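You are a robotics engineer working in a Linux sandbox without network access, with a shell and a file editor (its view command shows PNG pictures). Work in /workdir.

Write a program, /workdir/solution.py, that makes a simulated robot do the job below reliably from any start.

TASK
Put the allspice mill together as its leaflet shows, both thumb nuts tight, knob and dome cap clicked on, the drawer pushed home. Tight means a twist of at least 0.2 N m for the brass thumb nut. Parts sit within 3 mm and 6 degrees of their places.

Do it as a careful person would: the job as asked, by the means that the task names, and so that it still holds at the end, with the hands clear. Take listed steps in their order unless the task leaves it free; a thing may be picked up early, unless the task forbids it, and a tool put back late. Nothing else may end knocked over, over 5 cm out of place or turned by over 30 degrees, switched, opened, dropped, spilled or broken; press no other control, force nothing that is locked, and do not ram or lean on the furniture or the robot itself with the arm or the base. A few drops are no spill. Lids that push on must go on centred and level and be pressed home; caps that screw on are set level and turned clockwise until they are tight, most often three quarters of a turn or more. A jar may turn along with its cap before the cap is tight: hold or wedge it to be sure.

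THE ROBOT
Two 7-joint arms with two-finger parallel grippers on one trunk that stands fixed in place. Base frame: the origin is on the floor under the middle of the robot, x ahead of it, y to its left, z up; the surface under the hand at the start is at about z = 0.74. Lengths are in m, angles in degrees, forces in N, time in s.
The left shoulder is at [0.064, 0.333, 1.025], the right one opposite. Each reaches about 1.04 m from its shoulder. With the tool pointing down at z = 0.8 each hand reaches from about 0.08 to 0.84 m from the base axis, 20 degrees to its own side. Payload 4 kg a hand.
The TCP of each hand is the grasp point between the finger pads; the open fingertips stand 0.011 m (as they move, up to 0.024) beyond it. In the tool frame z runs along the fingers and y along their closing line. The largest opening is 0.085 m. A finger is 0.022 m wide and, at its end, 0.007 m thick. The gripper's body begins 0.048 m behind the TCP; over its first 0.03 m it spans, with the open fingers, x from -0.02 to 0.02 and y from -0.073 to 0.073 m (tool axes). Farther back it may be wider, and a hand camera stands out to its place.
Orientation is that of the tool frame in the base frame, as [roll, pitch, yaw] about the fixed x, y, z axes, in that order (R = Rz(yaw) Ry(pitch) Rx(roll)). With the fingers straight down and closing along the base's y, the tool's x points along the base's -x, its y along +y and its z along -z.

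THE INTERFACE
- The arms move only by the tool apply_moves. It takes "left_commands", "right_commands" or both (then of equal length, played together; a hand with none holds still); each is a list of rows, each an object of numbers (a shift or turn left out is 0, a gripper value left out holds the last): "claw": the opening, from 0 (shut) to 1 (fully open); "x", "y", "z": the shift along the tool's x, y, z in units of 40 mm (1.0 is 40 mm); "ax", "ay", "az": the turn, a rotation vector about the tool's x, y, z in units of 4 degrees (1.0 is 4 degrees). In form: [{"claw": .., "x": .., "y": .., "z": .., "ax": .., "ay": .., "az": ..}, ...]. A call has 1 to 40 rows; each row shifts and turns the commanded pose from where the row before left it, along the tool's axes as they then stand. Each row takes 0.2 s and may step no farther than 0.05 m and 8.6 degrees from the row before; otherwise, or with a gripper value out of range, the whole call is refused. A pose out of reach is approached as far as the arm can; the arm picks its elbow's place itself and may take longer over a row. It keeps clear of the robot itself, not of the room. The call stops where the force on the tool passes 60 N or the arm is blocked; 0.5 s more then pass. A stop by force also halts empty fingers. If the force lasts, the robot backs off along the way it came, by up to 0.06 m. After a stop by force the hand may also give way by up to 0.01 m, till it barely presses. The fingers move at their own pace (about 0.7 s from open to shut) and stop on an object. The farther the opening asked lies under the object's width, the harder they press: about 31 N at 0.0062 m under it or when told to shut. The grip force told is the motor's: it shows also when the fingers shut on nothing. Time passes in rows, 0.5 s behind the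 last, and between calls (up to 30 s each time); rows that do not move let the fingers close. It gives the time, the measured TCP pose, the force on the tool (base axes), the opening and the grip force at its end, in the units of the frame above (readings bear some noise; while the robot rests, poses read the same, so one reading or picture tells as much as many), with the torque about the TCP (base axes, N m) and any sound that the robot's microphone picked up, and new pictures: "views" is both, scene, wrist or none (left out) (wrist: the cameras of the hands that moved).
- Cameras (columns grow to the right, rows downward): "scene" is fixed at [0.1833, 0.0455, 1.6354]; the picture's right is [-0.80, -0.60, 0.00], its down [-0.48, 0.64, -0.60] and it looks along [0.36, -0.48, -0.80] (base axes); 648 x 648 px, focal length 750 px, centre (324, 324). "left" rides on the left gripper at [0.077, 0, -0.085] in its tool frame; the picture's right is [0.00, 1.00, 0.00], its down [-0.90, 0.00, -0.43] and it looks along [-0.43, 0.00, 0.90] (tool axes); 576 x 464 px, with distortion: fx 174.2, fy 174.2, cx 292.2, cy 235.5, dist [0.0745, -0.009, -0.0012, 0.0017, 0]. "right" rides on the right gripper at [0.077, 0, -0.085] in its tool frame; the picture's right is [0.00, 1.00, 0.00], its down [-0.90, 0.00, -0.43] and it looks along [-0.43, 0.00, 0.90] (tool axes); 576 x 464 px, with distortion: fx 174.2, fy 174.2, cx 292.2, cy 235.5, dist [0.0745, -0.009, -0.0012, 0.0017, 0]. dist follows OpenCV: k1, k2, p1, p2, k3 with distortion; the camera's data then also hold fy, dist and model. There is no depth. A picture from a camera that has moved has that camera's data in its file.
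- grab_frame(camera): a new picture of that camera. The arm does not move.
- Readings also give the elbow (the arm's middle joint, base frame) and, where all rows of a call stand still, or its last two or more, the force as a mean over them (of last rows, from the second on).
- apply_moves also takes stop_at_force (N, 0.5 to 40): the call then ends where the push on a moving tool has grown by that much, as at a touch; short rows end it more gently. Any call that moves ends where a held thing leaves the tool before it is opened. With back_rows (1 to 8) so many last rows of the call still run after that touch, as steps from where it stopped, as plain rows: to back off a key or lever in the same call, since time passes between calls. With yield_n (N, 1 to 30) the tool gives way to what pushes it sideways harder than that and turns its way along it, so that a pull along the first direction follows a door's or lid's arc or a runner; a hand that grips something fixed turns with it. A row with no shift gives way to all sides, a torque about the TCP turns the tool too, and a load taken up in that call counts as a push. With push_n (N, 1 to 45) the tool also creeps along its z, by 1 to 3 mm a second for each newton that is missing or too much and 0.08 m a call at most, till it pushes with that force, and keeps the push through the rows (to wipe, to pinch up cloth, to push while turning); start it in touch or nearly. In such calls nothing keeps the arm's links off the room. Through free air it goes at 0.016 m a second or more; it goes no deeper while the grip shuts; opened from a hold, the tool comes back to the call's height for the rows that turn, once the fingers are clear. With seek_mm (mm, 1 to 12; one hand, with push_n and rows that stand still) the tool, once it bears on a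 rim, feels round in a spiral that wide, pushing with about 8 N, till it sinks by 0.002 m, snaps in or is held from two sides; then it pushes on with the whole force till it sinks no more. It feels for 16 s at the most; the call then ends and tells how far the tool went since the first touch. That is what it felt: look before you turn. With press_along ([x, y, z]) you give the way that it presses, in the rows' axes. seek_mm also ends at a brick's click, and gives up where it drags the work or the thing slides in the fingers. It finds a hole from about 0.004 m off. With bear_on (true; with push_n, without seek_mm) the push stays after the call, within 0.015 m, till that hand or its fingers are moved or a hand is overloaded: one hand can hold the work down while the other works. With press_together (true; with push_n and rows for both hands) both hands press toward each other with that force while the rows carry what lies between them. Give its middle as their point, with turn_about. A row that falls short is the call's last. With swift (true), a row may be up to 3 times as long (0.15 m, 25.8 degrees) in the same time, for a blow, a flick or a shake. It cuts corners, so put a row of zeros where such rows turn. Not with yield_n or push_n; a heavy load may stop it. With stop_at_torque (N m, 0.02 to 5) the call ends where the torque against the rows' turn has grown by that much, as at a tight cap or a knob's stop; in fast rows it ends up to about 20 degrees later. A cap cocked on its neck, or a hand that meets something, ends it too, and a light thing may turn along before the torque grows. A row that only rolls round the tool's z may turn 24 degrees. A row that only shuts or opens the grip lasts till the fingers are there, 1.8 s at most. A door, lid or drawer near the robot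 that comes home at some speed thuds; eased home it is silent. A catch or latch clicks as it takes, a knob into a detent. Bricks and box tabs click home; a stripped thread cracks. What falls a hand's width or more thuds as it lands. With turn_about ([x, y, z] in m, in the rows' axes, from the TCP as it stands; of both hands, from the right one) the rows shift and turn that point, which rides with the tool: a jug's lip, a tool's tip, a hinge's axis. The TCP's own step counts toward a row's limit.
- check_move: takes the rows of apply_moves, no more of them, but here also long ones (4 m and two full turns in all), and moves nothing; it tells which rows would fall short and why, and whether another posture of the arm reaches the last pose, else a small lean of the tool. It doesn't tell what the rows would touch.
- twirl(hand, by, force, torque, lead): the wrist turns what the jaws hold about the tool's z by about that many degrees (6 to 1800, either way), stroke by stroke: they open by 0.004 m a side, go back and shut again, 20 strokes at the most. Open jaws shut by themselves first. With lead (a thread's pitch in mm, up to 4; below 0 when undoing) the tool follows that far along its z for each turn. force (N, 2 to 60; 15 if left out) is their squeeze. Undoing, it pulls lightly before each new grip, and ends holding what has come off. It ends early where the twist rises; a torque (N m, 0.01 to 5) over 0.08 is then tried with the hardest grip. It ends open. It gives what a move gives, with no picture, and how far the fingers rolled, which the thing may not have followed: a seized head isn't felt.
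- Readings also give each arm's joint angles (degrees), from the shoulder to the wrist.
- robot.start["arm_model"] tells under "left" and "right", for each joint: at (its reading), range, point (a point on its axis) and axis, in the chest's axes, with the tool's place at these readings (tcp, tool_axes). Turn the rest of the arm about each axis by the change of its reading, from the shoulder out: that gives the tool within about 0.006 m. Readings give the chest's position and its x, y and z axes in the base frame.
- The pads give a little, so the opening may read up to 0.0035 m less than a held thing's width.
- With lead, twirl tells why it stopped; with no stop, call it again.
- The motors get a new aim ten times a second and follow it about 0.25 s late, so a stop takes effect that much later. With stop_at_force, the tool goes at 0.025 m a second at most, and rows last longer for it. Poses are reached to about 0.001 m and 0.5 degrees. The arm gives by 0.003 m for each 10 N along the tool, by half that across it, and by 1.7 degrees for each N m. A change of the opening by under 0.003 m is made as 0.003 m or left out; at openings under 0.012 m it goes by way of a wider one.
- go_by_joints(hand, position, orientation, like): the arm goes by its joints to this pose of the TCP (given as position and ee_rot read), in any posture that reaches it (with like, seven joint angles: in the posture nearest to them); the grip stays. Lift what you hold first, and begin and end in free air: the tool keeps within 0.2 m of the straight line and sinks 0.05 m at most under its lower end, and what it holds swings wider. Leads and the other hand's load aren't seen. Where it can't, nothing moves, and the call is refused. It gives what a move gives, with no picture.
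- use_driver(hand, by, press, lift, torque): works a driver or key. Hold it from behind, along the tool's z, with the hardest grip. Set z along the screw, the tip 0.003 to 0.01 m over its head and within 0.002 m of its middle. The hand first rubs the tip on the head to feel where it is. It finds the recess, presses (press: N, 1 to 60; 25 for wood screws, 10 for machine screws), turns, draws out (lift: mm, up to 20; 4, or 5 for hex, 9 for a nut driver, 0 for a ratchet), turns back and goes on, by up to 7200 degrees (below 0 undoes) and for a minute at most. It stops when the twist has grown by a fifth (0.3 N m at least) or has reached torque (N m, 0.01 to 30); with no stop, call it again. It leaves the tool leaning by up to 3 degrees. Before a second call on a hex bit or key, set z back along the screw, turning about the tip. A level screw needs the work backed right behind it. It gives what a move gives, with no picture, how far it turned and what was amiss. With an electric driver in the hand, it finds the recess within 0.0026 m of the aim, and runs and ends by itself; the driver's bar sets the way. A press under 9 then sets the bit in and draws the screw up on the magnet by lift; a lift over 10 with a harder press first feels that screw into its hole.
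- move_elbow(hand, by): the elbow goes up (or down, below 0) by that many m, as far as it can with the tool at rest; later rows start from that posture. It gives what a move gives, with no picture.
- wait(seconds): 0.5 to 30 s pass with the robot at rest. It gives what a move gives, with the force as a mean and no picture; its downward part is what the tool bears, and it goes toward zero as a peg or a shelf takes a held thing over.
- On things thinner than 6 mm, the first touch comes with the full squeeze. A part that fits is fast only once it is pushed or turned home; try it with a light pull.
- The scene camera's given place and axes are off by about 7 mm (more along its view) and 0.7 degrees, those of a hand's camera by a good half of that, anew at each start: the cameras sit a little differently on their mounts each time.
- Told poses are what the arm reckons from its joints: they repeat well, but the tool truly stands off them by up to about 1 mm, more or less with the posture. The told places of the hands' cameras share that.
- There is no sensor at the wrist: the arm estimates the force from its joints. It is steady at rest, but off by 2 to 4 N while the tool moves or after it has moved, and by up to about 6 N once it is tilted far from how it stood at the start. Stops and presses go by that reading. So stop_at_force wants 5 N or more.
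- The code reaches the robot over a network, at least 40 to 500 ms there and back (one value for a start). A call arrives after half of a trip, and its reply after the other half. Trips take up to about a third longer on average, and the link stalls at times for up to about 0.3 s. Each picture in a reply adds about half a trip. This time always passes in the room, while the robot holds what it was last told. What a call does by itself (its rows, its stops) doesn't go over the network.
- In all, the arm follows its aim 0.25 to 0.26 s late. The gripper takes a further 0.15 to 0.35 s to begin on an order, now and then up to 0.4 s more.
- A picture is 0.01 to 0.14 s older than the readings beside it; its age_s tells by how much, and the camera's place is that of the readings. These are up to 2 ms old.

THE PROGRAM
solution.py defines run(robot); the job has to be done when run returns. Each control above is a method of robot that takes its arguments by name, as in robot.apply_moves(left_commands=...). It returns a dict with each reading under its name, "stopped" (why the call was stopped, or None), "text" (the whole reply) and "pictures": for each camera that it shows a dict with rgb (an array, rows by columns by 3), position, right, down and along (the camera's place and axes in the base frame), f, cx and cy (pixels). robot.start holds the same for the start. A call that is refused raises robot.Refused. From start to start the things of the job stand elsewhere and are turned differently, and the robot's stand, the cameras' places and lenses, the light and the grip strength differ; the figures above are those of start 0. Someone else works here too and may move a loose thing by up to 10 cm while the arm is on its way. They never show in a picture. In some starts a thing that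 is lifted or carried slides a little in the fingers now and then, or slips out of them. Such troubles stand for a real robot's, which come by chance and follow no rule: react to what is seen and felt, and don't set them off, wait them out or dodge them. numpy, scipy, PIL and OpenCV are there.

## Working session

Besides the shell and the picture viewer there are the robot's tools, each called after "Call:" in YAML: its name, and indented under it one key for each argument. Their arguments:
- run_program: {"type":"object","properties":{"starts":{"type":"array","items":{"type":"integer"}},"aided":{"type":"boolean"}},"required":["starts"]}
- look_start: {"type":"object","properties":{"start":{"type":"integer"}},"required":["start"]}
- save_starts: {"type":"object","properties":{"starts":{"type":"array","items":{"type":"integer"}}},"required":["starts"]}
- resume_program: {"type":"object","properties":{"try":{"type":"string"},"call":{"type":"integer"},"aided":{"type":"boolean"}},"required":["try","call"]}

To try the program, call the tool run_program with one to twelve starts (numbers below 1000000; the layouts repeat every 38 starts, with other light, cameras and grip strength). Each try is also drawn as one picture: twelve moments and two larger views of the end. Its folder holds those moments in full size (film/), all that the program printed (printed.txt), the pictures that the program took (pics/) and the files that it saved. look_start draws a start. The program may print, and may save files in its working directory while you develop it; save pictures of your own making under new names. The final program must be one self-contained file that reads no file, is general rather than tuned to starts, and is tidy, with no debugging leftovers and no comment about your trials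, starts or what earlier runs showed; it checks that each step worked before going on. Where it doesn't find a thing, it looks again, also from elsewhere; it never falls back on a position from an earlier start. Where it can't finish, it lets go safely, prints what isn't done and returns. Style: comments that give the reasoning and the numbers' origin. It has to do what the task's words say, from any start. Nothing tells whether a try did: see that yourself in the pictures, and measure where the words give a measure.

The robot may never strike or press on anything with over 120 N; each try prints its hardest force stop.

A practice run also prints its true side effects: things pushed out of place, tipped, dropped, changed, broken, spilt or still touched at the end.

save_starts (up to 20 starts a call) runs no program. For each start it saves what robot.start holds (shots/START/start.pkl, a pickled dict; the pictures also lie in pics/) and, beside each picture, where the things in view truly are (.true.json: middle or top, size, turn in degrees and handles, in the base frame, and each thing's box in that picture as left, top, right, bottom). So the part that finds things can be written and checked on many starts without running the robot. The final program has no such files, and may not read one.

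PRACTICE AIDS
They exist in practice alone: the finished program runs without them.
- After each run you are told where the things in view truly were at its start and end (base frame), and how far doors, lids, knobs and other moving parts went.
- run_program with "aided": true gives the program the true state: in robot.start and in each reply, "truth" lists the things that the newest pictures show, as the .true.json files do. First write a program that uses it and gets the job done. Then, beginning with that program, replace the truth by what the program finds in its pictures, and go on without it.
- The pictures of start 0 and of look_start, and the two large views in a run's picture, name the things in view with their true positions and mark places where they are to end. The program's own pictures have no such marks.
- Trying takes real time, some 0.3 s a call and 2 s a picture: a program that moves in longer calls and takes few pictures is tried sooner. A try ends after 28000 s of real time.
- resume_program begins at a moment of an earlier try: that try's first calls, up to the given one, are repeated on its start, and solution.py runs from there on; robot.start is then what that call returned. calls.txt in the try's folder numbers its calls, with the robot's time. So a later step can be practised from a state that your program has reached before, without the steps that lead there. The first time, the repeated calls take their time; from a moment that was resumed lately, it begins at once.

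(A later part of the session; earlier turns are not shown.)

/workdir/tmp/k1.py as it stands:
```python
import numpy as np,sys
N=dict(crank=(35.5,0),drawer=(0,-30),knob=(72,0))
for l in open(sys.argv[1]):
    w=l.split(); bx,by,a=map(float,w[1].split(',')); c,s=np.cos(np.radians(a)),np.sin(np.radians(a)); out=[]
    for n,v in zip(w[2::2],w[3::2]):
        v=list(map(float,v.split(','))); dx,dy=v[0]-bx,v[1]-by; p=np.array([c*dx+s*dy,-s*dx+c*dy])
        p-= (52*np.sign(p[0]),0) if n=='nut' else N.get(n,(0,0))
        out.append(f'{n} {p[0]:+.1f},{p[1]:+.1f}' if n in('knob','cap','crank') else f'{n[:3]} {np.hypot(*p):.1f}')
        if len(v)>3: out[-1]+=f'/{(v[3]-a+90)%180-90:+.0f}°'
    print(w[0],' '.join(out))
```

```bash
cd /workdir; sed -n 260,520p src/k_job.py
```

```text
        if not sweep or (hand.T @ self.hold - seat)[2, 3] > 16:
            return False
        for turn in (*[sweep / 4] * 4, *[-sweep / 4] * 8):
            axis = flat(*(hand.T @ self.hold)[:3, 3])
            poses = [axis @ flat(yaw=turn * k / 4) @ inv(axis) @ hand.T for k in (1, 2, 3, 4)]
            hand.follow(poses, push_n=5, press_along=(-hand.T[2, :3]).tolist())
            self.check_hold()
            if (hand.T @ self.hold - seat)[2, 3] < 4:
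                break
        height = (hand.T @ self.hold - seat)[2, 3]
        hand.follow(between(hand.T, moved(seat @ inv(self.hold), (height + (height > 4)) * UP), turn_step=3))
        return height < 4 and self.sink(seat, (0,), step.slack)

    def snap(self, part, forces):
        """Push the knob or the cap down its pin until it clicks."""
        hand = self.hand
        for force in forces:
            if not part.clicked:
                hand.heard = ''
                hand.go(moved(hand.T, -10 * UP), 1.5, stop_at_force=force)
                part.clicked = 'snap' in hand.heard

    def make_room(self, part):
        """If a part has twice not been gripped, take away a loose neighbour that leaves no room for a finger."""
        gaps = [(part.shape.distance(apply(inv(part.T), other.points)).min(), i) for i, other in enumerate(self.loose)
                if other is not part and not other.lost and other.name != 'spindle']
        if len(part.misses) > 1 and not part.lost and gaps and min(gaps)[0] < 25:
            part.misses = []
            self.set_aside(self.loose[min(gaps)[1]])

    def count_in(self, part):
        self.loose.remove(part)
        self.placed.append(part)
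        self.held = None

    def place(self, step):
        hand = self.hand
        if self.lacks(step.name) and not any(p.name == step.name and p.lost for p in self.loose):
            self.loose.append(Part(step.name, flat()))
            self.loose[-1].lost = True
        part = min((p for p in self.loose if p.name == step.name), key=lambda p: (not p.lost, apart(p.T, self.seats(step)[0])))
        if self.dropped_in(part, step):
            return self.count_in(part)
        if step.name == 'crank' and part.T[2, 3] < self.table + 50:  # unless it has fallen onto the mill
            self.square_spindle(step)
        self.make_room(part)
        points = self.obstacles(part)
        self.take(part, self.seats(step), lambda tool: self.seat_cost(step, tool, points))
        hand.heard = ''
        part.T = self.set_in(step)
        part.clicked = 'snap' in hand.heard
        self.count_in(part)
        if step.name == 'bridge':  # the crank's weight will lean the spindle to +x, so use up the play the other way
            hand.go(moved(hand.T, -2.3 * self.box.T[:3, 0]), 0.8)  # 1 mm of play, and the arm's lag and give
        if step.name in ('knob', 'cap'):
            self.snap(part, (15, 22))
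            # Pressing has shoved the crank and the spindle aside: draw them back.
            off = (part.T - hand.T @ self.hold)[:3, 3]
            hand.go(moved(hand.T, (*off[:2], 3 if step.name == 'knob' else 1)), 1.5, stop_at_force=15)
        self.let_go(part.width, 50 if step.name == 'drawer' else max(step.rims[0], 40))
        if step.name == 'crank':
            part.T = part.T @ pose(turn=(0, SAG, 0))
        if step.name != 'drawer' and not part.clicked:
            self.check(part)

    # --- Making the parts fast

    def upright_tool(self, T, grip, turns, width):
        """Go to just above a grip on a thing that stands at T on the mill, at the best of these turns, and take a picture."""
        hand, points = self.hand, self.clutter
        tool = min((T @ grip_pose(grip, turn, 0) for turn in turns),
                   key=lambda P: hand.strain(P, 40) + crowding(P, width, points) + abs(hand.yaw_at(P) - hand.yaw) / 300)
        on_box = inv(self.box.T) @ tool
        self.travel(moved(tool, 40 * UP), width)
        view = hand.view()
        self.measure_box(view)
        return self.box.T @ on_box, view

    def reach_down(self, tool):
        if not self.lower(tool) and (self.hand.T - tool)[2, 3] > 2:
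            self.rise(40)
            raise Trouble('the fingers met something on the mill')

    def screw_down(self, step):
        """Turn a nut through the thread's six turns and on until it is tight; then feel in short strokes that it is.

        A weak grip slips round the tight nut, at about 0.012 N m for each newton of it, before the twist ends a stroke.
        Slipping on for long would walk the box away; hence the count of the turns, and the short strokes."""
        hand, nut = self.hand, self.placed[-1]
        seat, opening = flat(*step.place) @ flat(z=-THREAD), nut.width + 8
        tool, _ = self.upright_tool(self.box.T @ seat, nut.grip, range(0, 360, 15), opening)
        self.reach_down(tool)
        middle, stops = hand.middle_yaw(tool), 0
        while stops < 3 and nut.turned < 360 * (THREAD + 1):
            if hand.yaw < middle - 60:
                hand.roll(middle + 135)
            hand.go(tool_pose(tool[:3, 3], hand.yaw))
            hand.grip(nut.width - 10)
            start, gripped = hand.yaw, abs(hand.width - nut.width) < 3
            if gripped:
                left = 360 * THREAD + 70 - nut.turned  # from the first touch to tight takes up to 40 degrees
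                hand.roll(max(middle - 135, start - max(left, 45)), stop_at_torque=TIGHT if left > 10 else FELT)
                nut.turned += start - hand.yaw
                stops = stops + 1 if hand.stopped else 0
            hand.grip(opening)
            if not gripped:
                break
        self.rise(40, look=True)
        views = [hand.view()]
        views.append(self.look_from(tool_pose(hand.T[:3, 3], hand.yaw + 100 * np.sign(middle - hand.yaw))))
        self.measure_box(views[-1])
        nut.T = self.box.T @ seat
        merit, gap = self.measure_part(nut, views), (inv(self.box.T @ seat) @ nut.T)[2, 3]
        self.measure_part(self.fitted('bridge'), views[-1:])
        if merit < 0.4 and not gripped:
            self.miss(nut)
        if merit < 0.4 or gap > 2:
            nut.turned = 360 * (THREAD - gap - 1)
            raise Trouble("a thumb nut isn't down on the bridge")

    def square_spindle(self, step):
        """Turn the spindle's square to the box's axes, for the crank.

        It is too small and too shiny to be seen, but the pads can feel it: flat between them it is 5.8 mm wide,
        across its corners 8.2 mm. They also draw it flat from a little askew."""
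        hand, opening = self.hand, 18
        T = moved(self.box.T @ flat(*PLACES['spindle']), self.seat_offset(step))
        tool, _ = self.upright_tool(T, SQUARE, range(0, 360, 90), opening)
        self.reach_down(tool)
        square = hand.yaw_at(tool)
        side = np.sign(hand.middle_yaw(tool) - square)
        for turn in (0, 30, 60, 15, 45, 75):
            hand.roll(square + side * turn)
            hand.grip(0)
            if flat_on := hand.width < SQUARE.width + 0.9:
                hand.roll(square)
            hand.grip(opening)
            if flat_on:
                break
        self.rise(40)
        if not flat_on:
            raise Trouble("the spindle's square couldn't be felt")

    def press_on(self):
        """If the knob or the cap left the grip before it clicked, press on its top with the shut fingertips.

        It may have clicked under the empty fingers since. That doesn't spare the pressing, but no second click is due."""
        part = self.placed[-1]
        if part.clicked:
            return
        tool, _ = self.upright_tool(part.T, Grip(0, part.shape.height + 8), range(0, 360, 15), 0)
        self.lower(moved(tool, -8 * UP))
        earlier = 'snap' in self.hand.heard
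        self.snap(part, (15, 22, 30))
        self.rise(50)
        if not (part.clicked or earlier):
            raise Trouble(f"the {part.name} doesn't click on")
        part.clicked = True

    def point_crank(self):
        """See that the crank points along the box's x; the fingers swing it there by shutting on its knob."""
        hand, crank, knob, beyond = self.hand, self.fitted('crank'), self.fitted('knob'), 0.0
        crank.T = flat(*crank.T[:3, 3], yaw_of(crank.T))
        for tried in range(4):
            knob.T = crank.T @ flat(PIN, 0, 4.8)
            tool, view = self.upright_tool(self.box.T @ flat(*PLACES['knob']), knob.grip, (0, 180), knob.width + 30)
            self.measure_part(crank, [view])
            off = apply(inv(self.box.T) @ crank.T, (PIN, 0, 0))[1]
            if abs(off) < 1.5 + tried / 3:
                return
            beyond -= off * (tried > 0)  # it springs back by its play
            self.reach_down(moved(tool, np.clip(beyond, -8, 8) * self.box.T[:3, 1]))
            hand.grip(knob.width - 2)
            self.let_go(knob.width + 10, 40)
        raise Trouble("the crank doesn't stay pointing to the right")

    def push_home(self):
        """Push the drawer's knob with the side of the shut fingers, until the drawer goes no farther."""
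        hand, drawer, inward = self.hand, self.placed[-1], self.box.T[:3, 1]
        points, knob = self.obstacles(drawer), self.box.T @ DRAWER_HOME @ DRAWER_KNOB
        # The fingers are 22 mm wide, and meet the ball 9 mm above their tips.
        tools = [knob @ tool_pose((0, 0, 0), yaw, tilt) @ pose((-side * 20, 0, 9 - fingertip(0)))
                 for tilt in GRIPS['drawer'].tilts for yaw, side in ((90, -1), (270, 1))]
        tool = min(tools, key=lambda T: abs(tool_angles(T)[1]) / 20 + abs(hand.yaw_at(T) - hand.yaw) / 180
                   + sum(hand.strain(P, 45) + crowding(P, 0, points) for P in (T, moved(T, -58 * inward))))
        behind, on_box = moved(tool, -58 * inward), inv(self.box.T) @ tool
        self.travel(moved(behind, 45 * UP), 0, look=False)
        if self.lower(behind):
            self.lower(moved(tool, -3 * inward), 8, inward)  # the box itself slides at 11 N
            hand.go(moved(tool, 8 * inward), 1.5, stop_at_force=8)
        pushed = hand.T
        hand.go(moved(hand.T, -25 * inward))
        self.rise(70, look=True)
        self.measure_box(hand.view(), in_sight=False)
        short = (self.box.T @ on_box - pushed)[:3, 3] @ inward
        drawer.T = moved(self.box.T @ DRAWER_HOME, -short * inward)
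        if not -5 < short < 52:  # the fingers met nothing, or the drawer is farther out than where it was let go
            self.miss(drawer)
        if short > 2.5:
            raise Trouble("the drawer isn't home")

    # --- The order of things

    def attempt(self, action, *arguments):
        """Try something several times, each time with an empty hand, and after a new survey if things have gone astray."""
        astray = False
        for tried in range(10):
            try:
                if self.held:
                    self.put_back()
                if (astray or tried == 6) and action != self.survey:
                    self.survey()
                return action(*arguments)
            except Trouble as trouble:
                astray = isinstance(trouble, Astray)
                if tried == 9:
                    raise

    def prepare(self):
        """Take the left hand out of the way, find the parts, and make room to work."""
        left = read_pose(self.hand.robot.start, 'left')
        self.hand.robot.apply_moves(left_commands=rows_through(left, between(left, tool_pose((350, 300, 1120), 0))))
        self.attempt(self.survey)
        if any(map(self.lacks, LOOKS)):
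            self.attempt(self.survey)
        self.attempt(self.shift_box)

    def do_step(self, number):
        step = STEPS[number]
        if len(self.placed) == number:
            self.place(step)
        if step.name == 'nut':
            self.screw_down(step)
        if step.name in ('knob', 'cap'):
            self.press_on()
        if step.name == 'cap':
            self.point_crank()
        if step.name == 'drawer':
            self.push_home()

    def assemble(self):
        for number in range(len(self.placed), len(STEPS)):
            self.attempt(self.do_step, number)

    def withdraw(self):
        """Set down what is still held, and take the hand up and away from the mill."""
        hand = self.hand
        if self.held:
            try:
                self.put_back()
            except Trouble:
                pass
        if self.held:  # as low as it goes, right where it is
            hand.go(moved(hand.T, (self.table - hand.T[2, 3]) * UP), 4, stop_at_force=6)
            self.let_go(self.held.width)
        place = (450, hand.shoulder[1], self.table + ALOFT)
        self.travel(tool_pose(place, np.clip(hand.yaw, 90, 270)), OPEN, look=False)
```

```bash
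cd /workdir; cat > tmp/t039.txt <<'E'
228 654,-371,-92 burr 654,-371,818,-91 spindle 655,-371,856 hopper 654,-371,831 bridge 654,-370,858,-93 bush 654,-371,864 ring 654,-371,881 crank 653,-407,898,-93 drawer 624,-369,772,-92 nut 652,-423,869 nut 656,-319,869 cap 655,-371,913 knob 651,-444,906
229 701,-356,-96 burr 701,-356,818,-96 spindle 700,-356,856 hopper 701,-357,831 bridge 700,-355,858,-96 bush 700,-356,864 ring 700,-356,881 crank 697,-392,898,-95 drawer 671,-353,772,-96 nut 706,-305,869 nut 695,-408,869 cap 700,-357,913 knob 693,-429,906
230 652,-369,-82 burr 652,-369,818,-80 spindle 652,-370,856 hopper 652,-370,831 bridge 652,-369,858,-81 bush 652,-369,864 ring 652,-370,881 crank 657,-405,898,-81 drawer 622,-375,772,-82 nut 644,-318,869 nut 659,-421,869 cap 652,-370,913 knob 663,-442,906
231 567,-406,116 burr 567,-406,818,116 spindle 567,-406,856 hopper 567,-406,831 bridge 568,-407,858,-64 bush 568,-406,864 ring 568,-406,881 crank 552,-373,898,116 drawer 594,-393,772,116 nut 544,-360,869 nut 590,-453,869 cap 567,-405,913 knob 535,-340,906
232 714,-393,-91 burr 714,-392,818,-91 spindle 715,-393,856 hopper 714,-393,831 bridge 714,-392,858,-91 bush 714,-392,864 ring 714,-392,881 crank 713,-429,898,-91 drawer 684,-391,772,-91 nut 716,-341,869 nut 713,-445,869 cap 714,-393,913 knob 713,-466,906
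233 696,-346,-91 burr 696,-347,818,88 spindle 696,-347,856 hopper 697,-347,831 bridge 695,-346,858,-91 bush 695,-346,864 ring 695,-346,881 crank 695,-383,898,-90 drawer 666,-347,772,-91 nut 697,-294,869 nut 695,-398,869 cap 695,-347,913 knob 695,-420,906
234 656,-297,-87 burr 656,-297,818,-85 spindle 656,-297,856 hopper 656,-296,831 bridge 655,-297,858,-87 bush 656,-297,864 ring 656,-297,881 crank 658,-333,898,-86 drawer 626,-298,772,-87 nut 653,-245,869 nut 659,-349,869 cap 656,-297,913 knob 661,-370,906
235 660,-439,-85 burr 660,-439,818,96 spindle 660,-439,856 hopper 660,-439,831 bridge 660,-438,858,-84 bush 660,-439,864 ring 660,-439,881 crank 663,-475,898,-84 drawer 630,-441,772,-85 nut 665,-491,869 nut 655,-387,869 cap 660,-440,913 knob 667,-512,906
236 551,-433,82 burr 550,-433,818,83 spindle 551,-433,856 hopper 550,-433,831 bridge 550,-434,858,-98 bush 551,-433,864 ring 551,-433,881 crank 556,-397,898,82 drawer 580,-437,772,82 nut 544,-485,869 nut 558,-382,869 cap 551,-432,913 knob 561,-360,906
237 685,-285,-89 burr 685,-285,818,-89 spindle 685,-285,856 hopper 685,-285,831 bridge 685,-284,858,-89 bush 685,-285,864 ring 685,-285,881 crank 685,-321,898,-90 drawer 655,-286,772,-89 nut 684,-233,869 nut 686,-337,869 cap 685,-286,913 knob 685,-358,906
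238 639,-355,-85 burr 639,-355,818,-85 spindle 639,-355,856 hopper 639,-355,831 bridge 639,-354,858,-85 bush 639,-355,864 ring 639,-355,881 crank 643,-391,898,-84 drawer 609,-357,772,-84 nut 634,-303,869 nut 644,-407,869 cap 639,-356,913 knob 647,-428,906
242 652,-519,-91 burr 652,-520,818,88 spindle 652,-520,856 hopper 652,-519,831 bridge 651,-519,858,-91 bush 651,-519,864 ring 651,-519,881 crank 651,-556,898,-90 drawer 622,-518,772,-91 nut 653,-467,869 nut 651,-571,869 cap 651,-520,913 knob 651,-593,906
E
python3 tmp/k1.py tmp/t039.txt; head -30 runs/039_start233/calls.txt; cat tools/seq.py
```

```text
228 bur 0.0/+1° spi 1.0 hop 0.0 bri 1.0/-1° bus 0.0 rin 0.0 crank +0.5,+0.3/-1° dra 1.0/+0° nut 0.2 nut 0.2 cap -0.0,+1.0 knob +1.1,-0.5
229 bur 0.0/+0° spi 1.0 hop 1.0 bri 1.4/+0° bus 1.0 rin 1.0 crank +0.7,-0.2/+1° dra 0.2/+0° nut 0.8 nut 0.6 cap +1.1,-0.9 knob +1.4,-0.3
230 bur 0.0/+2° spi 1.0 hop 1.0 bri 0.0/+1° bus 0.0 rin 1.0 crank +0.8,-0.1/+1° dra 1.8/+0° nut 0.9 nut 0.6 cap +1.0,-0.1 knob +1.8,+0.7
231 bur 0.0/+0° spi 0.0 hop 0.0 bri 1.4/+0° bus 1.0 rin 1.0 crank +0.7,-1.0/+0° dra 0.2/+0° nut 0.8 nut 0.3 cap +0.9,-0.4 knob +1.3,-0.2
232 bur 1.0/+0° spi 1.0 hop 0.0 bri 1.0/+0° bus 1.0 rin 1.0 crank +0.5,-0.4/+0° dra 1.5/+0° nut 1.1 nut 0.1 cap -0.0,+0.0 knob +1.0,+0.3
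233 bur 1.0/-1° spi 1.0 hop 1.4 bri 1.0/+0° bus 1.0 rin 1.0 crank +1.5,-0.4/+1° dra 1.5/+0° nut 0.1 nut 0.1 cap +1.0,-1.0 knob +2.0,+0.3
234 bur 0.0/+2° spi 0.0 hop 1.0 bri 1.0/+0° bus 0.0 rin 0.0 crank +0.6,+0.1/+1° dra 0.6/+0° nut 0.3 nut 0.3 cap +0.0,+0.0 knob +1.2,+1.2
235 bur 0.0/+1° spi 0.0 hop 0.0 bri 1.0/+1° bus 0.0 rin 0.0 crank +0.6,-0.1/+1° dra 0.6/+0° nut 0.5 nut 0.5 cap +1.0,-0.1 knob +1.3,+0.6
236 bur 1.0/+1° spi 0.0 hop 1.0 bri 1.4/+0° bus 0.0 rin 0.0 crank +0.8,+0.1/+0° dra 0.7/+0° nut 0.6 nut 0.5 cap +1.0,+0.1 knob +1.7,+0.3
237 bur 0.0/+0° spi 0.0 hop 0.0 bri 1.0/+0° bus 0.0 rin 0.0 crank +0.5,-0.6/-1° dra 0.5/+0° nut 0.1 nut 0.1 cap +1.0,-0.0 knob +1.0,-1.3
238 bur 0.0/+0° spi 0.0 hop 0.0 bri 1.0/+0° bus 0.0 rin 0.0 crank +0.7,+0.8/+1° dra 0.6/+1° nut 0.5 nut 0.5 cap +1.0,-0.1 knob +1.4,+1.6
242 bur 1.0/-1° spi 1.0 hop 0.0 bri 1.0/+0° bus 1.0 rin 1.0 crank +1.5,-0.4/+1° dra 0.5/+0° nut 0.1 nut 0.1 cap +1.0,-1.0 knob +2.0,+0.3
1 3.5 s apply_moves
2 7.7 s apply_moves
3 10.0 s apply_moves
4 12.4 s apply_moves
5 14.5 s apply_moves
6 16.7 s apply_moves
7 19.0 s apply_moves
8 21.4 s apply_moves
9 23.8 s apply_moves
10 26.8 s apply_moves
11 29.2 s apply_moves
12 31.7 s apply_moves
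13 34.0 s apply_moves
14 36.4 s apply_moves
15 38.8 s apply_moves
16 41.1 s apply_moves
17 43.5 s apply_moves
18 46.1 s apply_moves
19 48.2 s apply_moves
20 50.4 s apply_moves
21 52.5 s apply_moves
22 60.6 s apply_moves
23 65.2 s apply_moves
24 69.8 s apply_moves
25 87.8 s apply_moves
26 91.0 s apply_moves
27 92.8 s apply_moves
28 94.4 s apply_moves
29 99.1 s apply_moves
30 100.4 s apply_moves
# the tool's places at the pictures of an unaided run (sweeps collapsed)
import json,glob,sys,numpy as np
out=[]
for f in sorted(glob.glob(f'/workdir/runs/{sys.argv[1]}/pics/*_right.json'),key=lambda f:int(f.split('/')[-1].split('_')[0]))[1:]:
    j=json.load(open(f)); A=np.array([j['right'],j['down'],j['along']]).T; x=-0.9*A[:,1]-0.43*A[:,2]; z=-0.43*A[:,1]+0.9*A[:,2]
    p=(np.array(j['position'])-0.077*x+0.085*z)*1000
    if abs(p[2]-990)<2.5 and z[2]<-0.99:
        if out and out[-1].startswith('S'): out[-1]='S%d'%(int(out[-1][1:])+1)
        else: out.append('S1')
    else: out.append(f"{f.split('/')[-1][:3]}({p[0]:.0f},{p[1]:.0f},{p[2]:.0f}{'' if z[2]>-2 and z[2]<-0.99 else ' t%.0f'%np.degrees(np.arccos(-z[2]))})")
print(' '.join(out))
```

```bash
cd /workdir; for s in 228 229 230 231 232 233; do echo "== $s"; python3 tools/seq.py 039_start$s; done
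```

```text
== 228
S20 029(653,-380,925) 031(665,-371,924) 032(654,-361,924) 034(648,-548,826) 040(654,-370,871) 046(655,-371,879) 048(704,-182,895) 053(655,-370,948) 061(654,-370,930) 062(568,-224,854) 067(655,-372,998) 075(654,-372,973) 076(648,-149,844) 081(654,-371,966) 089(655,-369,940) 091(499,-386,822) 095(651,-423,926) 101(653,-423,934) 102(652,-423,929) 171(652,-423,930) 172(653,-423,941) 173(734,-677,824 t11) 177(657,-319,926 t11) 183(656,-318,935 t11) 184(656,-319,930) 244(656,-319,929) 245(656,-319,942) 246(508,-202,829) 251(654,-369,975) 257(654,-370,948) 258(604,-711,820) 263(653,-370,965) 268(654,-370,939) 269(654,-370,956) 277(404,-295,822) 281(655,-370,966) 286(655,-370,954) 287(509,-510,828) 292(652,-443,966) 293(653,-442,967) 294(652,-443,967) 302(650,-444,947) 303(725,-474,825) 308(654,-370,968) 315(654,-370,962) 316(651,-443,969) 320(651,-442,967) 321(652,-442,968) 322(431,-479,836 t20) 327(522,-365,794 t20) 333(572,-369,844 t20) 339(531,-367,852 t20)
== 229
S20 029(698,-366,924) 031(711,-356,923) 032(700,-346,925) 034(554,-469,825) 040(701,-358,870) 046(701,-356,878) 048(732,-136,895 t11) 054(700,-356,947 t11) 061(702,-356,930 t10) 062(481,-70,855) 067(699,-357,1000) 075(701,-357,972) 076(680,-95,842) 081(701,-357,964) 090(701,-354,938) 091(698,-518,821) 096(695,-409,924) 101(695,-409,932) 102(695,-408,928) 171(696,-407,928) 172(697,-407,940) 173(675,-575,820) 178(707,-304,923) 183(707,-304,933) 184(707,-305,928) 249(706,-305,928) 250(707,-305,940) 251(551,-98,829) 256(702,-356,973) 262(699,-355,946) 263(545,-383,820) 267(701,-357,965) 273(700,-356,939) 274(700,-357,955) 281(476,-205,819) 282(472,-231,836) 283(487,-238,835) 285(477,-251,835) 286(446,-159,820) 291(701,-356,965) 296(700,-356,952) 297(488,-441,827) 301(624,-432,923) S23 328(619,-496,810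) 330(609,-444,846) 331(632,-509,808) 340(564,-478,821 t25) 341(566,-486,808) 343(579,-479,808) 344(570,-465,808) 352(560,-467,815 t55) 353(565,-486,808) 354(579,-479,821) 356(571,-466,809) 357(570,-476,827) 361(693,-427,966) 362(693,-428,966) 363(693,-427,966) 371(693,-430,945) 373(630,-554,823) 377(700,-356,966) 384(700,-357,962) 385(694,-428,966) 389(694,-428,965) 390(694,-428,966) 391(563,-181,836 t20) 395(570,-342,792 t21) 402(617,-347,843 t21) 408(578,-343,850 t20)
== 230
S20 029(649,-381,925) 031(662,-371,925) 032(651,-361,924) 034(550,-579,825) 040(563,-552,814) S20 069(543,-588,811) 071(558,-585,815) 072(552,-570,815) 074(549,-579,826) 079(653,-370,871) 085(651,-369,879) 086(716,-201,893) 091(651,-370,947) 098(651,-370,929) 099(412,-268,854) 104(651,-368,999) 111(653,-369,971) 112(659,-166,843) 117(651,-370,965) 125(652,-368,938) 126(530,-353,821) 131(660,-422,923) 132(630,-422,948) 139(659,-422,932) 140(659,-421,928) 209(659,-421,928) 210(660,-421,940) 211(471,-473,820) 216(645,-319,923) 221(643,-318,932) 222(643,-317,928) 290(645,-318,928) 291(644,-318,928) 292(602,-90,827) 296(653,-369,973) 304(652,-370,946) 305(403,-555,820) 309(651,-369,964) 315(652,-369,938) 316(652,-370,955) 323(632,-585,820) 327(633,-577,791) 329(652,-370,954) S20 358(654,-573,837) 360(669,-568,837) 361(661,-554,836) 362(634,-588,821) 366(651,-369,965) 372(651,-368,955) 373(539,-517,826) 377(663,-440,964) 378(662,-440,964) 379(663,-440,964) 388(663,-442,944) 389(664,-442,987) 394(596,-713,820) 398(653,-370,969) 405(651,-371,962) 406(662,-441,966) 411(662,-440,966) 412(662,-440,967) 413(547,-226,835 t20) 417(520,-389,794 t20) 423(569,-382,842 t20) 429(530,-388,851 t20)
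== 231
S20 029(565,-416,925) 031(578,-408,925) 032(568,-396,924) 034(714,-557,826) 040(567,-406,871) 046(568,-407,878) 048(709,-188,894) 054(568,-408,947) 061(568,-408,930) 063(553,-146,854) 064(548,-122,839) 065(531,-155,838) 067(565,-167,838) S20 093(483,-149,837) 095(489,-136,837) 096(474,-131,838) 097(479,-140,855) 102(567,-407,999) 109(567,-406,973) 110(653,-150,842) 115(568,-407,965) 125(567,-406,963) S1 136(569,-408,940) 137(404,-280,821) 141(545,-361,924) 147(546,-360,933) 148(545,-360,928) 217(544,-360,929) 218(544,-360,928) 219(568,-599,820) 224(590,-453,924) 229(591,-454,934) 230(590,-453,929) 294(591,-452,929) 295(591,-453,930) 296(596,-270,828) 300(596,-269,877) S20 324(597,-272,815) 325(645,-292,834) 326(582,-247,818) 336(412,-311,817 t55) 337(426,-320,803) 338(360,-303,804) 339(418,-307,803) 349(405,-292,818 t54) 350(415,-315,802) 353(415,-317,803) 354(426,-305,803) 356(413,-296,802) 357(416,-307,828) 361(567,-405,974) 369(568,-406,948) 370(655,-640,819) 375(569,-407,965) 380(567,-406,939) 381(567,-406,955) 391(415,-624,819) 395(567,-405,965) S1 404(567,-404,956) 405(438,-424,827) 409(534,-341,966) 410(534,-340,967) 411(536,-341,966) 420(535,-341,945) S1 426(701,-403,821) 430(568,-407,969) 437(567,-405,962) 438(536,-342,967) 442(536,-341,967) 443(536,-341,967) 444(510,-224,835) 449(685,-348,794) 450(655,-348,943) 457(641,-370,849) 463(674,-354,859)
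== 232
S20 029(713,-401,924) 031(726,-392,925) 032(714,-380,925) 034(651,-619,826) 040(715,-391,871) 046(714,-391,877) 047(760,-239,894 t11) 053(714,-391,950 t11) 060(714,-391,929 t10) 061(582,-172,855) 066(714,-391,1000) 074(713,-393,972) 075(706,-201,842) 080(716,-392,964) 091(714,-389,940) 092(600,-549,821) 097(713,-444,924) 103(712,-444,933) 104(713,-443,928) 180(714,-443,928) 181(713,-443,940) 182(702,-700,822 t11) 187(717,-340,922 t11) 192(716,-341,933 t11) 193(716,-339,928) 262(716,-339,929) 263(715,-339,941) 264(602,-408,828) 269(715,-392,972) 277(713,-391,947) 278(473,-436,820) 283(714,-391,965) 288(714,-391,939) 289(714,-391,955) 296(742,-612,822 t11) 301(714,-392,967 t11) 307(715,-389,955 t11) 308(528,-530,827) 313(713,-463,965) 314(713,-463,965) 315(713,-463,966) 323(712,-465,944) 324(554,-700,824) 329(714,-391,969) 336(714,-393,962) 337(712,-463,968) 341(712,-464,965) 342(713,-463,966) 343(553,-319,836 t21) 348(582,-388,792 t21) 354(632,-390,844 t21) 360(592,-388,852 t21)
== 233
S20 029(695,-356,924) 031(707,-346,924) 032(695,-337,924) 034(570,-512,824) 040(697,-347,871) 047(696,-346,877) 048(759,-202,894 t11) 053(743,-237,945 t11) S20 081(724,-273,910) 083(736,-261,893) 084(725,-253,898) 090(683,-344,908 t55) 097(683,-344,891 t56) 098(562,-161,855) 103(626,-249,932) S20 128(567,-257,837) 130(577,-244,838) 131(563,-237,838) 132(567,-246,854) 137(697,-346,999) 144(697,-347,974) 145(699,-173,841) 149(697,-346,965) 159(696,-344,940) 161(738,-645,821 t11) 165(697,-398,924 t11) 171(696,-399,933 t11) 172(697,-398,929) 240(696,-398,927) 241(696,-398,940) 242(382,-514,821) 246(697,-294,926) 252(698,-295,932) 253(698,-294,928) 320(697,-294,928) 321(698,-294,928) 322(809,-58,832 t41) 326(807,-58,867 t40) S20 349(731,-110,841) 351(715,-105,899) 352(731,-122,856) 361(606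,-190,822 t31) 362(607,-166,801) 363(584,-196,802) 365(620,-212,803) 374(542,-138,818 t55) 375(547,-80,809) 379(548,-82,807) 380(536,-148,804) 381(554,-131,803) 390(534,-136,818 t55) 391(552,-148,803) 392(560,-134,804) 393(544,-129,804) 395(548,-137,827) 399(697,-347,973) 405(695,-347,946) 406(619,-661,820) 410(697,-348,964) 416(696,-347,938) 417(696,-346,955) 427(548,-363,820) 431(696,-346,965) 436(697,-346,954) 437(737,-508,828) 441(697,-419,965) 442(697,-419,965) 444(696,-419,965) 452(692,-421,943) 453(695,-420,987) 458(543,-311,823) 462(696,-346,967) 469(696,-347,962) 470(695,-418,965) 471(418,-380,835 t21) 476(564,-344,792 t20) 482(614,-346,841 t20) 488(573,-344,850 t21)
```

```bash
cd /workdir; for s in 234 235 236 237 238 242; do echo "== $s"; python3 tools/seq.py 039_start$s; done; cat tools/pm.py
```

```text
== 234
S21 034(654,-305,922) 036(666,-295,924) 037(654,-286,925) 039(350,-457,826) 041(351,-458,825) 049(350,-457,825) 050(337,-515,814) 052(294,-433,814) 053(383,-408,814) S20 080(409,-497,813) 082(425,-492,814) 083(418,-479,814) 084(415,-488,825) 089(657,-296,870) 095(656,-295,877) 096(696,-156,893) 101(657,-298,946) 108(656,-297,928) 109(505,-195,853) 113(655,-295,998) 120(656,-295,971) 121(637,-125,842) 126(655,-296,965) 134(656,-293,939) 135(554,-512,820) 140(658,-347,924) 145(658,-348,933) 146(658,-347,927) 212(659,-347,928) 213(660,-347,928) 214(419,-319,819) 218(653,-243,924) 224(653,-243,933) 225(653,-243,928) 301(654,-244,927) 302(655,-244,927) 303(626,-407,827) 307(656,-296,972) 314(656,-295,946) 315(576,-444,819) 319(655,-294,964) 324(656,-295,937) 325(656,-296,953) 333(551,-606,820) 337(657,-296,963) 342(658,-295,954) 343(483,-364,826) 347(661,-369,965) 349(660,-369,965) 350(660,-368,965) 358(660,-369,946) 359(493,-446,820) 363(654,-295,967) 371(657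,-297,961) 372(660,-368,965) 376(661,-367,966) 377(661,-367,966) 378(389,-145,835 t20) 382(525,-302,791 t20) 388(574,-301,841 t20) 395(534,-302,850 t21)
== 235
S20 029(656,-449,923) 031(670,-440,923) 032(660,-429,924) 034(466,-687,826) 040(660,-441,873) 050(660,-439,876) 051(635,-235,894) 056(658,-440,947) 064(659,-439,929) 065(485,-258,854) 070(658,-440,999) 078(659,-440,974) 079(575,-206,842) 084(658,-439,966) 093(658,-436,939) 094(593,-559,821) 099(663,-490,925) 105(664,-490,932) 106(664,-492,928) 174(664,-491,928) 175(664,-491,928) 176(654,-726,822) 180(655,-388,924) 186(654,-387,934) 187(653,-388,929) 259(654,-388,929) 260(654,-387,940) 262(692,-140,828) 266(658,-440,973) 272(659,-440,946) 273(328,-456,821) 278(660,-441,964) 283(658,-440,938) 284(658,-440,955) 292(496,-618,820) 296(659,-438,964) S1 299(658,-438,965) S1 306(658,-437,952) 308(402,-324,827) 312(666,-510,965) 313(666,-510,965) 314(665,-510,965) 323(665,-512,945) 324(666,-514,987) 329(618,-664,822) 333(659,-439,968) S1 343(659,-440,962) 344(666,-512,965) 348(665,-510,966) 349(666,-511,966) 350(489,-391,835 t20) 354(527,-450,793 t21) 361(575,-447,843 t21) 367(536,-451,851 t20)
== 236
S20 029(654,-454,925) 031(667,-446,925) 032(656,-433,924) 034(483,-480,821) 040(383,-530,821) 046(383,-530,821) 047(657,-445,881) 056(546,-433,882) 057(551,-442,923) 058(564,-436,923) 060(554,-423,924) 061(435,-669,825) 066(553,-433,870) 072(552,-433,877) 073(713,-305,893) 078(552,-432,946) 085(552,-433,930) 086(554,-225,854) 091(554,-307,916) S20 117(552,-302,837) 119(603,-288,838) 120(550,-282,838) 121(554,-293,853) 126(553,-433,999) 133(551,-433,972) 134(657,-269,842) 138(552,-433,965) 146(551,-435,939) 147(570,-579,821) 152(559,-382,924) 157(559,-380,933) 158(558,-382,928) 223(558,-381,928) 224(558,-381,940) 225(382,-530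,822) 231(544,-485,924) 236(544,-484,932) 237(544,-484,928) 296(545,-483,928) 297(545,-483,928) 298(484,-289,827) 303(552,-432,974) 309(551,-434,946) 310(425,-765,818) 314(551,-434,965) 321(550,-434,937) 322(550,-433,955) 329(703,-626,819) 335(552,-433,965) 340(550,-432,954) 341(653,-787,829 t11) 345(560,-361,966 t11) 346(562,-361,966 t11) 347(562,-362,966 t10) 356(560,-362,942 t10) 357(559,-358,987) 362(485,-548,821) 366(552,-433,967) 374(551,-432,962) 375(559,-362,965) 376(376,-419,834) 377(368,-424,861) 378(382,-417,860) 379(373,-404,861) 380(343,-458,834) 385(680,-450,792) 391(630,-444,842) 397(668,-449,858)
== 237
S20 031(685,-295,922) 033(695,-284,925) 034(682,-276,925) 036(425,-276,827) 042(684,-286,871) 049(685,-284,879) 050(765,-150,894 t11) 056(686,-284,947 t11) 063(685,-284,931 t10) 065(528,-251,853) 070(685,-284,998) 078(684,-285,972) 079(710,-115,843) 084(685,-286,966) S1 093(683,-305,953) 094(705,-283,954) 095(679,-266,954) 097(626,-394,821) 102(685,-337,924) 108(685,-337,933) 109(685,-337,928) 177(686,-335,930) 178(686,-335,941) 179(568,-538,821) 184(682,-232,925) 189(683,-233,933) 190(684,-233,928) 255(684,-233,929) 256(684,-233,928) 257(853,-15,830 t40) 261(674,-285,974 t40) 268(672,-284,947 t40) 269(647,-610,820) 273(685,-284,965) 279(684,-284,938) 280(684,-284,954) 287(512,-375,821) 292(685,-283,964) 297(685,-283,954) 298(759,-526,828 t11) 302(686,-355,967 t11) 303(687,-355,967 t11) 305(686,-356,967 t11) 313(685,-357,946 t11) 314(603,-490,823) 318(685,-284,967) 326(684,-286,962) 327(685,-357,967) 328(596,-141,834 t20) 332(553,-286,793 t20) 338(600,-286,843 t20) 345(563,-287,851 t20)
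== 238
S20 029(638,-364,924) 031(649,-355,924) 032(637,-345,924) 034(571,-583,826) 040(639,-356,871) 047(637,-355,879) 048(706,-218,894) 053(637,-355,946) 061(638,-356,929) 062(846,-93,856 t30) 068(635,-351,997 t30) 076(634,-351,974 t30) 077(652,-182,841) 082(638,-356,965) 093(639,-352,939) 094(517,-461,821) 099(643,-408,924) 105(642,-408,934) 106(643,-407,928) 173(643,-407,928) 174(643,-407,928) 176(550,-515,821) 180(632,-303,925) 186(632,-304,934) 187(632,-304,928) 251(633,-304,927) 252(633,-304,926) 254(550,-148,829) 258(638,-355,974) 264(637,-354,948) 265(439,-480,819) 270(638,-356,964) 275(638,-356,939) 276(638,-355,954) 284(522,-660,820) 288(639,-355,965) 293(638,-355,953) 294(595,-468,827) 299(645,-426,966) 300(645,-427,965) 301(644,-427,966) 309(644,-428,945) S1 316(693,-544,822) 320(638,-355,966) 328(639,-356,961) 329(644,-428,967) 330(462,-321,835 t20) 334(505,-367,793 t21) 340(555,-362,843 t20) 347(516,-367,851 t21)
== 242
S20 029(649,-528,924) 031(663,-522,925) 032(654,-509,924) 034(494,-606,825) 040(653,-519,871) 046(652,-520,878) 047(703,-251,893) 053(653,-520,948) 060(652,-520,929) 061(384,-291,854) 066(653,-519,998) 074(652,-520,974) 075(654,-210,843) 080(652,-519,965) 091(653,-516,939) 092(695,-677,821 t11) 097(652,-572,925 t11) 103(651,-573,934 t11) 104(652,-571,927) 176(651,-571,928) 177(651,-571,940) 179(643,-342,821) 183(654,-468,923) 189(653,-468,932) 190(653,-467,928) 253(653,-468,928) 254(653,-467,928) 255(554,-275,828) 260(577,-331,805) S20 283(581,-263,801) 285(592,-251,801) 286(579,-242,802) 295(543,-239,818 t55) 297(553,-219,805) 298(566,-226,804) 299(556,-238,805) 309(527,-223,819 t55) 310(544,-238,803) 313(543,-238,802) 314(553,-226,802) 315(540,-218,803) 317(546,-228,827) 321(651,-519,974) 327(651,-519,946) 328(601,-402,820) 333(652,-521,963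) 338(652,-520,938) 339(651,-520,954) 346(563,-684,820) 350(653,-519,965) 356(652,-521,953) 357(491,-502,827) 361(650,-591,965) 362(651,-591,965) 363(650,-592,965) 371(651,-593,943) S1 378(588,-352,823) 382(595,-371,866) S20 405(590,-371,798) 406(603,-362,800) 407(592,-351,800) 409(593,-361,822) 413(652,-519,968) 420(652,-521,962) 421(651,-592,966) 425(651,-591,965) 426(651,-591,966) 427(455,-391,835) 432(521,-516,792) 438(571,-516,842) 444(529,-517,851 t20)
# montage of a run's hand pictures: pm.py folder cols n n n ...
import sys,cv2,json,numpy as np
f,cols=sys.argv[1],int(sys.argv[2]); ims=[]
for n in sys.argv[3:]:
    p=f'/workdir/runs/{f}/pics/{int(n):03d}_right'; im=cv2.imread(p+'.png'); j=json.load(open(p+'.json'))
    im=(255*(im/255.)**0.75).astype(np.uint8)
    im=cv2.resize(im,(1280//cols,1280//cols*464//576),interpolation=cv2.INTER_AREA)
    cv2.putText(im,f"{n} {np.round(np.array(j['position'])*1000)}",(3,14),0,0.45,(0,255,255),1,cv2.LINE_AA); ims.append(im)
while len(ims)%cols: ims.append(ims[0]*0)
cv2.imwrite('/workdir/tmp/m.png',np.vstack([np.hstack(ims[i:i+cols]) for i in range(0,len(ims),cols)]))
```

```bash
cd /workdir; python3 tools/pm.py 039_start233 4 48 53 81 90 97 103 128 132 322 326 349 352; cp tmp/m.png tmp/m1.png; python3 tools/pm.py 039_start234 4 39 41 49 50 52 80 84 89; cp tmp/m.png tmp/m2.png; python3 tools/pm.py 039_start230 4 34 40 69 74 323 327 329 358; cp tmp/m.png tmp/m3.png
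```

```text
(no output)
```

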